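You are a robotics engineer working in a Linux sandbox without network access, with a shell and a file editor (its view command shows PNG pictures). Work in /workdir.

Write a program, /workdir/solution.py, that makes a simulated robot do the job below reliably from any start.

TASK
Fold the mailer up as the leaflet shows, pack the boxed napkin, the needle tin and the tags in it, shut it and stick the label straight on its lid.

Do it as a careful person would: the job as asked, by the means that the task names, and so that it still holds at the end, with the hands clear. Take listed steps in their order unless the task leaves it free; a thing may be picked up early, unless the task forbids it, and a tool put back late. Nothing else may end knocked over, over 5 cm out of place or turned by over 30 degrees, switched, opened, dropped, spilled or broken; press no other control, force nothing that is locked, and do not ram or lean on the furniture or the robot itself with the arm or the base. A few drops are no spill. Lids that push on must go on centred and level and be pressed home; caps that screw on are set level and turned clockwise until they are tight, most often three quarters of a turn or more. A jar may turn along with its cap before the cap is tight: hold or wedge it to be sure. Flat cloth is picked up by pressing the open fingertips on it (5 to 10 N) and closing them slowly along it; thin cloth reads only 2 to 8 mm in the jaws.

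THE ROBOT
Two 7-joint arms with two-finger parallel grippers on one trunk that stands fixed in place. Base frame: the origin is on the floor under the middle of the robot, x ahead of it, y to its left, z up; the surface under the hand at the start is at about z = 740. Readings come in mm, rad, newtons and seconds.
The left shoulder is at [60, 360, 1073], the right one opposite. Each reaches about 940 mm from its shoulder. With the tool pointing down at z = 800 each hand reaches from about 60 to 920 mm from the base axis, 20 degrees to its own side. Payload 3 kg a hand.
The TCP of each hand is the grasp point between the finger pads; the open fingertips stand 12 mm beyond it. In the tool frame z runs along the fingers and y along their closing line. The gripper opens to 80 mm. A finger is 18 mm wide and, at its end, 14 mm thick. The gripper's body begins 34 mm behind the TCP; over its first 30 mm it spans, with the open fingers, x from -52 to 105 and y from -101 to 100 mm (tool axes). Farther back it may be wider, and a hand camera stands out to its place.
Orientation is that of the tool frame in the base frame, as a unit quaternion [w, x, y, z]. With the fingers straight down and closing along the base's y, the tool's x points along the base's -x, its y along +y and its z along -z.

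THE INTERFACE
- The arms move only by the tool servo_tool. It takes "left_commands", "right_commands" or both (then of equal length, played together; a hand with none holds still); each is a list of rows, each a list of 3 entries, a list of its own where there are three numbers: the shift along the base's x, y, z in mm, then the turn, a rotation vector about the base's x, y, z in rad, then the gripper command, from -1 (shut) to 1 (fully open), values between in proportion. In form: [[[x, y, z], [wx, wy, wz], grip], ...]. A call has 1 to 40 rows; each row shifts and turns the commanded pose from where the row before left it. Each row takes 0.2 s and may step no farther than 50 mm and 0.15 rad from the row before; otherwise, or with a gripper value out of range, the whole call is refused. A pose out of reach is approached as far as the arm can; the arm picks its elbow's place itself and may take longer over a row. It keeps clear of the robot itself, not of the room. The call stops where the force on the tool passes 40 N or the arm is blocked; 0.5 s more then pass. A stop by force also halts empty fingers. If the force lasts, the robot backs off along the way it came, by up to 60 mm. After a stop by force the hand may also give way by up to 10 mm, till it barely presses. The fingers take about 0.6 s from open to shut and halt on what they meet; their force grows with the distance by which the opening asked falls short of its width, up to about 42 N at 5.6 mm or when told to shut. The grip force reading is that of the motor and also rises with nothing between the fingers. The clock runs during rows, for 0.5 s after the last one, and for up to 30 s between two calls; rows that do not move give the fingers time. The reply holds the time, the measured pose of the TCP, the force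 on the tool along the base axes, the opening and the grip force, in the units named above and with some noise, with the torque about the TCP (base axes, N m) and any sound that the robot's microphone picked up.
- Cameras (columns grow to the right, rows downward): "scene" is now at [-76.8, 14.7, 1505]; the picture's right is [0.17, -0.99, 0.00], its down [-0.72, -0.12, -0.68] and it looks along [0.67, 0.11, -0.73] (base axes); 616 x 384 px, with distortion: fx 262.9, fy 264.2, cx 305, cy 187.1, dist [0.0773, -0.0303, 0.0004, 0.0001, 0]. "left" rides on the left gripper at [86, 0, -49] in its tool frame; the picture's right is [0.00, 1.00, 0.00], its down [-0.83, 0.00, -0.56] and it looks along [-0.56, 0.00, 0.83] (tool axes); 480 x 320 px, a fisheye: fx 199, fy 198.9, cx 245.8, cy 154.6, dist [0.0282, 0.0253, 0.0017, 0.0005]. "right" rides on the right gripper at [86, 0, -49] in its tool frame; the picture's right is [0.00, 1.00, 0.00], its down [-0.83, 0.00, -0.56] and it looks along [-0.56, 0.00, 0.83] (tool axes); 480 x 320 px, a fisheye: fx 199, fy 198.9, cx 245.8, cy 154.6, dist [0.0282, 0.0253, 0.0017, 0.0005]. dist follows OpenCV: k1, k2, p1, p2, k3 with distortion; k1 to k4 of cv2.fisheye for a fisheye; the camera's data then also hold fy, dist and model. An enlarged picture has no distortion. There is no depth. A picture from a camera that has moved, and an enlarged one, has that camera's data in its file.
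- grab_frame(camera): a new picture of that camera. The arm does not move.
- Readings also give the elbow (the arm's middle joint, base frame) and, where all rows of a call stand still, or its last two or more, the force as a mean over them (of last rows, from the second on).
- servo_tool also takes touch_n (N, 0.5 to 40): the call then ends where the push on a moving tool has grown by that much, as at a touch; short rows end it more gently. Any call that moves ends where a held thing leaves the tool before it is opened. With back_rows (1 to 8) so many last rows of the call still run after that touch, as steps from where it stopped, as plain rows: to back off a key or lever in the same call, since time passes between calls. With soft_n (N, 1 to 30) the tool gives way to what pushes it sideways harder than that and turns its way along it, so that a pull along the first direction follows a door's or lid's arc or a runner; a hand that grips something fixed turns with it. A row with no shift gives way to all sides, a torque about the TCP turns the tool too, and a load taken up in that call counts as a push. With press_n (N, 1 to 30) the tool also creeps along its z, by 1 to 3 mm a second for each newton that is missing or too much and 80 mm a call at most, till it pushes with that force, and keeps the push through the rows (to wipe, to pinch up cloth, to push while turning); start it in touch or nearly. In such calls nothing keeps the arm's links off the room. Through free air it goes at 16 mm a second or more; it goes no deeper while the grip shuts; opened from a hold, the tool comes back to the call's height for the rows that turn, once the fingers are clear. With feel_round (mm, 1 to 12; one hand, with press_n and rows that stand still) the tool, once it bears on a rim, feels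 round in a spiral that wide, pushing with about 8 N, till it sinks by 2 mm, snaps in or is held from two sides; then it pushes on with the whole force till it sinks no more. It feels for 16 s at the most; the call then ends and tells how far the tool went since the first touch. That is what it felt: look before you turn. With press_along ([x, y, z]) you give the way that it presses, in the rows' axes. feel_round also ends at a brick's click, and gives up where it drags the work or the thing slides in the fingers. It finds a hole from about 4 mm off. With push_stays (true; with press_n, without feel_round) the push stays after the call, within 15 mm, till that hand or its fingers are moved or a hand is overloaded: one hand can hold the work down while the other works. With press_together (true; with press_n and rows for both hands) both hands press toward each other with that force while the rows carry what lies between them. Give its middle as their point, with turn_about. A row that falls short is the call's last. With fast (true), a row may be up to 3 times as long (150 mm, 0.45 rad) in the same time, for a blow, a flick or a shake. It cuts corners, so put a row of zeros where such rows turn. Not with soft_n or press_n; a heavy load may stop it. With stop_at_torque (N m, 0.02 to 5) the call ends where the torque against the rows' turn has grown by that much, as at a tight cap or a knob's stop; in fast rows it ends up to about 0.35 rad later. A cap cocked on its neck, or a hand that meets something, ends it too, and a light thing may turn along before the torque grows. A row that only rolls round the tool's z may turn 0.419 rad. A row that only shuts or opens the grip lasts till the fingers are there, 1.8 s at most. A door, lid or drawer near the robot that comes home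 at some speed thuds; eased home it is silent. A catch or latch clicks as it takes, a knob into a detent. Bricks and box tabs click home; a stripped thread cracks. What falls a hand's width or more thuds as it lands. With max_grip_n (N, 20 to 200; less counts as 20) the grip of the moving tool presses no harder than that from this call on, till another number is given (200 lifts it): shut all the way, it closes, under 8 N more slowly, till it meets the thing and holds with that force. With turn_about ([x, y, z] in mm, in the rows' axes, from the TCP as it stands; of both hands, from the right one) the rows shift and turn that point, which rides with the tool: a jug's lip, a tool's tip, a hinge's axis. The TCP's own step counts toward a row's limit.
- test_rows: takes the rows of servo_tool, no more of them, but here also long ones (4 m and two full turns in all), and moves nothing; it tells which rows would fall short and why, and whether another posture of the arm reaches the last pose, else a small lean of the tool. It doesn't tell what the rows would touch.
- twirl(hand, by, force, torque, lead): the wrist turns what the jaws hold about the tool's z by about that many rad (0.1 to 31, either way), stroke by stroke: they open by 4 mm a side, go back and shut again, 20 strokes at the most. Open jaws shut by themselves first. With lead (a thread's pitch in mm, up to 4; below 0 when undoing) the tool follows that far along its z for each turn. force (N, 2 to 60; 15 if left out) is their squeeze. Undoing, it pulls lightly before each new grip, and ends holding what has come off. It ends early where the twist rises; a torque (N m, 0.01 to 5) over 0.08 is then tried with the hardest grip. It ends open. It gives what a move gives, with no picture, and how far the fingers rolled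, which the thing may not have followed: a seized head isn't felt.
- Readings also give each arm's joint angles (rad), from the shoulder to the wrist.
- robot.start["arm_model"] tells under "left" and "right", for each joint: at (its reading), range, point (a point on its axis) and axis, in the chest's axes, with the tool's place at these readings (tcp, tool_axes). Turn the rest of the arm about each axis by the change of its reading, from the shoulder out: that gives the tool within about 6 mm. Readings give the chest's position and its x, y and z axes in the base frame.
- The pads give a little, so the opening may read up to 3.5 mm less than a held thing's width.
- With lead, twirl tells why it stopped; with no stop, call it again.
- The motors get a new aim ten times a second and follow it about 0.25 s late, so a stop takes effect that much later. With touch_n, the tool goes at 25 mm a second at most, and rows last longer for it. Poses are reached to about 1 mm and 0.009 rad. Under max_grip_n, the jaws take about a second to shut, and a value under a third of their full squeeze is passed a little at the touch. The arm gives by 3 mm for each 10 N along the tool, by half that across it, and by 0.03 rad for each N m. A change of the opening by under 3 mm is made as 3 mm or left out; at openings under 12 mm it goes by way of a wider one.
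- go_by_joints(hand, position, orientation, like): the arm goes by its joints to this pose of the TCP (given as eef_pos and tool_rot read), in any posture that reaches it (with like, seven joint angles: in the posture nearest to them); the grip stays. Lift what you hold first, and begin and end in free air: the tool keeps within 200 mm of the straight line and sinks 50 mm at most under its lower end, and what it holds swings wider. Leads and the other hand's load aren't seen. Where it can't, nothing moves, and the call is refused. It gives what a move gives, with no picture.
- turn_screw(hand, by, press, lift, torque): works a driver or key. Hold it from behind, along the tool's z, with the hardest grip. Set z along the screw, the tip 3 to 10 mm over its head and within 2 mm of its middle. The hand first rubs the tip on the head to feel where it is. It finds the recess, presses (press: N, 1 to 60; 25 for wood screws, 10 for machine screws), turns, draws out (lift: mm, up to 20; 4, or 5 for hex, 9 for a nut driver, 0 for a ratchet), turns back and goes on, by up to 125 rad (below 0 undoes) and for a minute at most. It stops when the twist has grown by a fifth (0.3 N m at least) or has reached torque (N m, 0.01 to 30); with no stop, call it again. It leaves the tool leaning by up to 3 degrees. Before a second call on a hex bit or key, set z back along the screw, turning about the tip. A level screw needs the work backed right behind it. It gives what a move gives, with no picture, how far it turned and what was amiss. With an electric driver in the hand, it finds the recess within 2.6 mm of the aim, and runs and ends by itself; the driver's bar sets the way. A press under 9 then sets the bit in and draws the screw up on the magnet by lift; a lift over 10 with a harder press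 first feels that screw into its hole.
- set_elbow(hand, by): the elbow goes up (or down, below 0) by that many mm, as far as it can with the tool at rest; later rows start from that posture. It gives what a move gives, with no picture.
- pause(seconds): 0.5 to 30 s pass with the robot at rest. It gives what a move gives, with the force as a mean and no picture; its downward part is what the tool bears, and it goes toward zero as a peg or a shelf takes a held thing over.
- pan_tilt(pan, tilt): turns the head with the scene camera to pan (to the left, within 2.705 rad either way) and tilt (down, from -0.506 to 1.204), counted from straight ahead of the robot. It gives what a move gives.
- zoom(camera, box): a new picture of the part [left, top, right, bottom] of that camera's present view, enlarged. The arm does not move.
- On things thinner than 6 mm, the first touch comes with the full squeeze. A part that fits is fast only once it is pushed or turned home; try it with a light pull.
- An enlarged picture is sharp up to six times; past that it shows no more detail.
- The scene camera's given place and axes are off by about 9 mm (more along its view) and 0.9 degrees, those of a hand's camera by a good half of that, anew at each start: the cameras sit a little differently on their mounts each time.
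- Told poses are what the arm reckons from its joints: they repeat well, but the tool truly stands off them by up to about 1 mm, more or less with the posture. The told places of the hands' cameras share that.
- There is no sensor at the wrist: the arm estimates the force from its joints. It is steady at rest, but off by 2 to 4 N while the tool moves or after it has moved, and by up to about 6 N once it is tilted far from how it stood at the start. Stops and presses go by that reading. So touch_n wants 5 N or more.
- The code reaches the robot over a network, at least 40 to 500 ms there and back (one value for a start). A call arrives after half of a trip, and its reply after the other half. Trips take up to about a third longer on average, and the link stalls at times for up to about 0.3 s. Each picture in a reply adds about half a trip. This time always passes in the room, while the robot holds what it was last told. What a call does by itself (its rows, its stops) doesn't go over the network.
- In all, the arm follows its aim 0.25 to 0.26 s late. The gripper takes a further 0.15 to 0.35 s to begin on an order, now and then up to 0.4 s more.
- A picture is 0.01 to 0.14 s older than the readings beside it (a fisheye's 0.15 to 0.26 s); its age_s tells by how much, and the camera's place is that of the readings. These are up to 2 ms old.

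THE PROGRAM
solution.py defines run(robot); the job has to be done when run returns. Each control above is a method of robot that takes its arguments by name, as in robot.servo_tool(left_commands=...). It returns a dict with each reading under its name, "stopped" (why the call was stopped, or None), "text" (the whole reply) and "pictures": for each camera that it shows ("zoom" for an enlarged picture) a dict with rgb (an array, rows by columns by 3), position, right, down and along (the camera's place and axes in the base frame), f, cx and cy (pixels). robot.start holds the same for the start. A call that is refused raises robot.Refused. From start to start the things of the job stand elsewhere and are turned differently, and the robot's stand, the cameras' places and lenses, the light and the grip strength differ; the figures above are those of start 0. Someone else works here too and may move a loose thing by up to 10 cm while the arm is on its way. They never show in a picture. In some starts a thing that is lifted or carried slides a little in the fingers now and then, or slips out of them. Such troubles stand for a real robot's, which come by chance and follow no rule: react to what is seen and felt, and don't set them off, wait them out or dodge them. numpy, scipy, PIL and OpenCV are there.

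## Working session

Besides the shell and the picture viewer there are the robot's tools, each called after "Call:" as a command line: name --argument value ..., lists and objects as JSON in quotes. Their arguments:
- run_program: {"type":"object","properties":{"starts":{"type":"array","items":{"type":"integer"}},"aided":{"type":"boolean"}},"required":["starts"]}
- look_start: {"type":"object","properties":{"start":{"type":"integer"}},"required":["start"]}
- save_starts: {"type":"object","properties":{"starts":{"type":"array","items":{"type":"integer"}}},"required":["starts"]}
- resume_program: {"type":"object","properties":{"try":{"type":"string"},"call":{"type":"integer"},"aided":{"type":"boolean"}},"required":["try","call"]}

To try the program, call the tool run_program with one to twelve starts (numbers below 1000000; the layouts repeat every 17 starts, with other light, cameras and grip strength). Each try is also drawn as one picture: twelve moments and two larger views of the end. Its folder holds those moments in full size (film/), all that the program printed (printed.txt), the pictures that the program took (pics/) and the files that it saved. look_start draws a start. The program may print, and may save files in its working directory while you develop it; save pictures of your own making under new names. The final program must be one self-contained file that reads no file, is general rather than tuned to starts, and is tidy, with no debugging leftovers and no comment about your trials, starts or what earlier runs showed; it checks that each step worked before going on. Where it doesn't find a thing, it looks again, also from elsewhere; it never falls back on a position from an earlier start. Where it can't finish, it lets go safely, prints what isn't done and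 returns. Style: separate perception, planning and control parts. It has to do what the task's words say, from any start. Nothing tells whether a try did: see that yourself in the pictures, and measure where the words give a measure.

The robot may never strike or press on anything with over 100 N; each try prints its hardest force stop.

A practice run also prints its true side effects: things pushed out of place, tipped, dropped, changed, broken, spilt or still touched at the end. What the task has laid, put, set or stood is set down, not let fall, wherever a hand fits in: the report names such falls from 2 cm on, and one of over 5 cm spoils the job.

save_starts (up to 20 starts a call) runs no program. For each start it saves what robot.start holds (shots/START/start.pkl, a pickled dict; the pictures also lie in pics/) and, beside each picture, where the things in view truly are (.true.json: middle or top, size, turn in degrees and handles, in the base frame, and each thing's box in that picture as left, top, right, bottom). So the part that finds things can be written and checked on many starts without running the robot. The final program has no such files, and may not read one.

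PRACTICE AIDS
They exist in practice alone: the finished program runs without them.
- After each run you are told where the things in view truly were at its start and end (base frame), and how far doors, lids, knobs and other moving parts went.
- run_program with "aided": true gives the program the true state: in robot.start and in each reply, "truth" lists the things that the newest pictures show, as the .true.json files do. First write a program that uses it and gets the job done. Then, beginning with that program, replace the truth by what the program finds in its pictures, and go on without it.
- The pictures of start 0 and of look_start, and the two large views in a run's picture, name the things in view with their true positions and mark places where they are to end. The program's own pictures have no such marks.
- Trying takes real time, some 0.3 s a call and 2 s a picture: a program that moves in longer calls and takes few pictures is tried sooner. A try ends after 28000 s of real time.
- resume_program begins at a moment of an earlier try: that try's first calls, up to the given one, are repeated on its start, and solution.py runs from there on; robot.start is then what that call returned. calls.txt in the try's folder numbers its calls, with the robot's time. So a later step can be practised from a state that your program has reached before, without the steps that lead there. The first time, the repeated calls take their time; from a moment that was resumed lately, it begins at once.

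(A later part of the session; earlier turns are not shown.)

View /workdir/view/s.png

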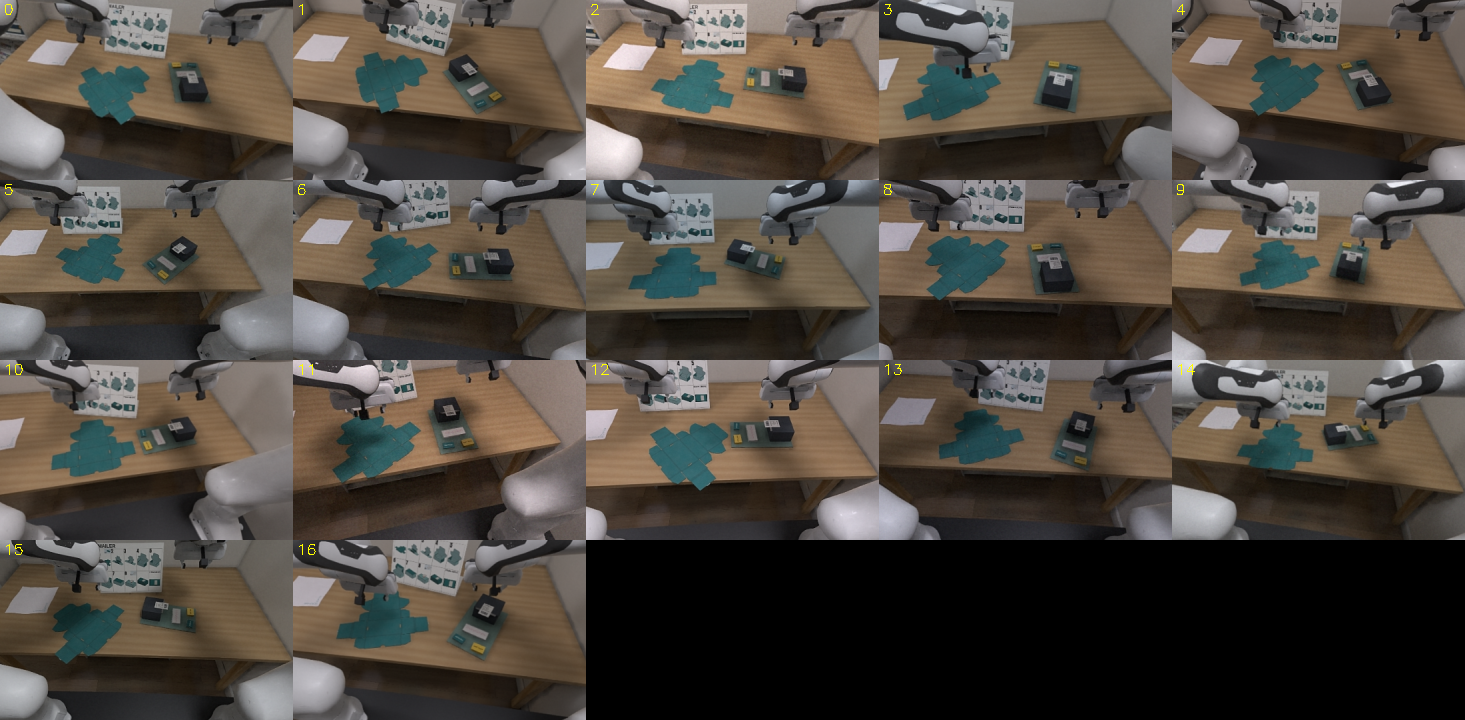

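```bash
cd /workdir; ls; wc -l *.py; cat lib.py; cat solution.py
```

```text
__pycache__
c.py
c2.py
fitk.py
gap.py
geo.py
items.py
layouts.py
lib.py
model.py
ops.py
pics
place1.py
runs
sheet.py
shots
show.sh
solution.py
start0
state
view
z.sh
   35 c.py
   38 c2.py
   19 fitk.py
   13 gap.py
   25 geo.py
   15 items.py
   25 layouts.py
  151 lib.py
  121 model.py
  359 ops.py
   24 place1.py
   21 sheet.py
    4 solution.py
  850 total
import numpy as np, cv2, json, os, pickle, re
from scipy.spatial.transform import Rotation as Rot
np.set_printoptions(precision=1,suppress=True,linewidth=200)
rad=np.radians
def R_of(q): return Rot.from_quat([q[1],q[2],q[3],q[0]]).as_matrix()
def rx(d): return Rot.from_euler('x',d,degrees=True).as_matrix()
def ry(d): return Rot.from_euler('y',d,degrees=True).as_matrix()
def rz(d): return Rot.from_euler('z',d,degrees=True).as_matrix()
def project(c,P):
    d=np.asarray(P,float)-c['position']
    x,y,z=d@c['right'],d@c['down'],d@c['along']
    fy=c.get('fy',c['f'])
    if c.get('model')=='fisheye':
        r=np.hypot(x,y); th=np.arctan2(r,z); k=c['dist']
        td=th*(1+k[0]*th**2+k[1]*th**4+k[2]*th**6+k[3]*th**8); s=td/np.maximum(r,1e-9)
        a,b=x*s,y*s
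    else:
        a,b=x/z,y/z
        if c.get('model')=='radial':
            k1,k2,p1,p2,k3=c['dist']; r2=a*a+b*b; m=1+k1*r2+k2*r2**2+k3*r2**3
            a,b=a*m+2*p1*a*b+p2*(r2+2*a*a), b*m+p1*(r2+2*b*b)+2*p2*a*b
    return np.stack([c['f']*a+c['cx'],fy*b+c['cy']],-1)
def I(v): return '('+','.join('%d'%round(x) for x in v)+')'
def G(w): return w/40-1
# tool in mailer frame. spin 0: camera on the -Y side, fingers close along X.
DOWN=np.array([[0,-1,0],[-1,0,0],[0,0,-1.]])
def tool(spin=0,lx=0,ly=0):
    """lx: body leans toward +X, ly: toward +Y (deg)"""
    return rx(-ly)@ry(lx)@rz(spin)@DOWN
SHORT={'mailer front wall':'F','mailer back wall':'B','mailer lid':'Lid','mailer tuck flap':'Tuck'}
for s in ('left','right'):
    for a,b in (('outer wall','O'),('wall top','T'),('inner wall','I'),('front ear','fe'),('back ear','be'),('lid wing','W')):
        SHORT[f'mailer {s} {a}']=s[0]+b
PIV={'F':(0,-51.5),'B':(0,51.5),'Lid':(0,116.5),'Tuck':(0,216.4)}
for sg,k in ((-1,'l'),(1,'r')):
    for n,(x,y) in {'O':(88.2,0),'T':(153.4,0),'I':(160.2,0),'fe':(85,-84.7),'be':(85,84.7),'W':(76.8,165)}.items(): PIV[k+n]=(sg*x,y)
class Dev:
    verbose=False
    def __init__(s,robot):
        s.r=robot; s.st=robot.start; s.T={}; s.cam={}
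        s.cmd={}; s.grip={}
        s.note(s.st)
        for h in ('left','right'):
            s.cmd[h]=s.meas(h); w=s.st[h+'_grip_width']; s.grip[h]=1.0 if w>78 else (-1.0 if w<5 else G(w))
        s.o=np.zeros(3); s.A=np.eye(3); s.n=0; s.strict=True; s.stage=None
        if s.st['time']>0 and os.path.exists(s.key()): s.cmd,s.grip,s.o,s.A,s.T,s.stage=pickle.load(open(s.key(),'rb'))
    def key(s): return '/workdir/state/%.0f_%.0f_%.0f.pkl'%(s.st['time'],*[np.sum(s.st[h+'_eef_pos'])/3 for h in ('left','right')])
    def mark(s,name):
        s.pause(0.5); s.stage=name; pickle.dump((s.cmd,s.grip,s.o,s.A,s.T,name),open(s.key(),'wb')); print('== mark',name,'t=%.1f'%s.st['time'],s.angles() if s.verbose else '')
    def note(s,r):
        if 'left_eef_pos' in r: s.st=r
        for k,v in r.get('pictures',{}).items(): s.cam[k]=v
        s.fresh=[]
        for t in r.get('truth') or []: s.T[t['name']]=t; s.fresh.append(t['name'])
        return r
    def frame(s,c=None,yaw=None):
        if c is None:
            m=s.T['mailer']; c=m['centre']; yaw=m['yaw']
            src=[(0,0)];dst=[c[:2]]
            for n in s.fresh:
                k=SHORT.get(n)
                if k in PIV and (k in ('F','B','lO','rO') or all(abs(s.T[x].get('now',0))<1 for x in s.fresh)): src.append(PIV[k]); dst.append(s.T[n]['pivot'][:2])
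            if len(src)>3:
                a=np.array(src,float)@[1,1j]; b=np.array(dst,float)@[1,1j]; q=np.sum(np.conj(a-a.mean())*(b-b.mean()))+np.exp(1j*rad(yaw))*3000; q/=abs(q)
                o=b.mean()-q*a.mean(); c=[o.real,o.imag]; yaw=np.degrees(np.angle(q))
            s.fr=(np.array(c),round(yaw,2))
        s.o=np.array([c[0],c[1],740.]); s.A=rz(yaw)
    def meas(s,h): return np.array(s.st[h+'_eef_pos'],float),R_of(s.st[h+'_tool_rot'])
    def W(s,p,R,off=(0,0,12)):
        """world TCP pose which puts the tool point off at p (mailer frame)"""
        Rw=s.A@R; return s.o+s.A@np.asarray(p,float)-Rw@np.asarray(off,float),Rw
    def tip(s,h,off=(0,0,12)):
        p,R=s.meas(h); return s.A.T@(p+R@np.asarray(off,float)-s.o)
    def F(s,h): return s.A.T@np.array(s.st[h+'_ft_force'])
    def path(s,wps,step,ang):
        """absolute poses for each row, hands in step"""
        cur={h:s.cmd[h]+(s.grip[h],) for h in wps}; out={h:[] for h in wps}
        for i in range(max(len(v) for v in wps.values())):
            seg={}
            for h,v in wps.items():
                p,R,g=cur[h]; w=v[min(i,len(v)-1)]; g1=w[2] if len(w)>2 and w[2] is not None else g
                seg[h]=(w[0]-p,Rot.from_matrix(w[1]@R.T).as_rotvec(),g1-g)
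            n=max(int(max(np.linalg.norm(d)/step,np.linalg.norm(v)/ang)-1e-6)+1 for d,v,_ in seg.values())
            for h,(d,v,dg) in seg.items():
                p,R,g=cur[h]; out[h]+=[(p+d*k/n,Rot.from_rotvec(v*k/n).as_matrix()@R,g+dg*k/n) for k in range(1,n+1)]; cur[h]=out[h][-1]
        return out
    def play(s,P,**kw):
        rows={}
        for h,v in P.items():
            p,R=s.cmd[h]; rows[h+'_commands']=L=[]
            for p1,R1,g in v: L.append([list(p1-p),list(Rot.from_matrix(R1@R.T).as_rotvec()),float(np.clip(g,-1,1))]); p,R=p1,R1
            s.cmd[h]=(p,R); s.grip[h]=v[-1][2]
        r=s.note(s.r.servo_tool(**rows,**kw)); s.n+=1
        extra=[l.replace('out of reach, approached as far as the arm can','OOR').replace('(the readings are from after the stop); the commanded pose is now the measured one','')[:200] for l in r['text'].split('\n') if not l.startswith(('time','left_','right_','chest','head pan','left joints allow','right joints allow','stops so far'))]
        if extra: print('    !',extra)
        if not r['stopped'] and not kw:
            with open('/workdir/state/log.jsonl','a') as f: f.write(json.dumps({h:[np.asarray(x).tolist() for x in (s.cmd[h][0],s.cmd[h][1],*s.meas(h),r[h+'_ft_force'],r[h+'_wrist_torque'],r[h+'_joint angles'])] for h in ('left','right')})+'\n')
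        return r
    def go(s,left=None,right=None,step=40,ang=0.14,say=None,tries=2,**kw):
        P=s.path({h:w if isinstance(w,list) else [w] for h,w in (('left',left),('right',right)) if w is not None},step,ang)
        N=len(next(iter(P.values()))); i=0
        while i<N:
            before={h:s.cmd[h]+(s.grip[h],) for h in s.cmd}
            r=s.play({h:v[i:i+40] for h,v in P.items()},**kw)
            if 'press_n' in kw or 'out of reach' in r['text']:
                for h in P: s.cmd[h]=s.meas(h)
            if not r['stopped']: i+=40; continue
            for h in s.cmd: s.cmd[h]=s.meas(h)
            m=re.search(r'stopped in row (\d+)',r['text'])
            if 'touch_n' in kw or not tries or not m or 'force' not in r['text']: break
            tries-=1; i=max(i,i+int(m[1])-2)
            for h in P: s.grip[h]=P[h][i][2]
            for h in sorted(s.cmd,key=lambda h:h in P):
                w=P[h][i] if h in P else before[h]
                if np.linalg.norm(w[0]-s.cmd[h][0])<25: s.play({k:v[:40] for k,v in s.path({h:[w]},1.2,ang).items()})
            if s.st['stopped']:
                for h in s.cmd: s.cmd[h]=s.meas(h)
                break
        if say is not None: s.show(say,list(P))
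        if s.strict and max(np.linalg.norm(s.meas(h)[0]-s.cmd[h][0]) for h in P)>16: s.show('BLOCKED'); s.snap(); raise SystemExit
        if s.strict and ((s.st['stopped'] and 'touch_n' not in kw) or 'out of reach' in r['text']):
            s.show('ABORT'); s.snap(); raise SystemExit
        return r
    def jgo(s,h,ps,say=None):
        p,R=ps[:2]; m=1 if h=='left' else -1
        q1=-m*np.arctan2(p[1]-m*360,p[0]-60); psi=np.arctan2(-R[1,0],-R[0,0]); q7=q1+m*psi
        q7=(q7+0.785+np.pi)%(2*np.pi)-np.pi-0.785
        x,y,z,w=Rot.from_matrix(R).as_quat()
        r=s.note(s.r.go_by_joints(hand=h,position=[float(v) for v in p],orientation=[w,x,y,z],like=[q1,0.3,0,2.1,0,0.9,q7]))
        s.cmd[h]=(np.array(p),R)
        if say or r['stopped']: print('  jgo',h,'t=%.0f'%r['time'],np.round(r[h+'_joint angles'],2).tolist(),I(s.meas(h)[0]-p),r['stopped'])
    def show(s,say='',hands=('left','right')):
        t=f"{say:8s} t={s.st['time']:.0f}"
        for h in hands: t+=f" | {h[0]} lag{I(s.A.T@(s.meas(h)[0]-s.cmd[h][0]))} F{I(s.F(h))} w{s.st[h+'_grip_width']:.0f}"
        print(t,'|',s.angles() if s.verbose else '')
    def angles(s):
        t=' '.join(f"{SHORT[n]}={s.T[n]['now']:.0f}" for n in sorted(s.fresh,key=lambda n:SHORT.get(n,'')) if n in SHORT and abs(s.T[n]['now'])>1.4)
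        if 'mailer' in s.fresh:
            m=s.T['mailer']; t+=f" M{I(s.A.T@(np.array(m['centre'])-s.o))} y{m['yaw']:.0f} t{m['tilt']}"
        return t
    def snap(s,say='',at=(0,0,30),r=170,cam='scene'):
        if cam not in s.cam or cam!='scene': s.note(s.r.grab_frame(camera=cam))
        c=s.cam[cam]; P=s.o+s.A@np.asarray(at,float); u=project(c,P); k=c['f']*r/np.linalg.norm(P-c['position'])
        H,W=c['rgb'].shape[:2]; kx=k*(1.6 if cam=='scene' else 1)
        box=[int(max(0,u[0]-kx)),int(max(0,u[1]-k)),int(min(W,u[0]+kx)),int(min(H,u[1]+k))]
        s.note(s.r.zoom(camera=cam,box=box)); print(f'  snap {say}:',s.angles())
    def look(s,cam,say=''):
        s.note(s.r.grab_frame(camera=cam)); print(f'  look {say}:',s.angles())
    def pause(s,t,say=None):
        s.note(s.r.pause(seconds=t))
        if say is not None: s.show(say)
import sys; sys.path.insert(0,'/workdir')
from ops import *
def run(robot):
    run_stages(robot,[('press',None),('lpick',label_pick),('lput',label_put),('dab',label_dab)])
```

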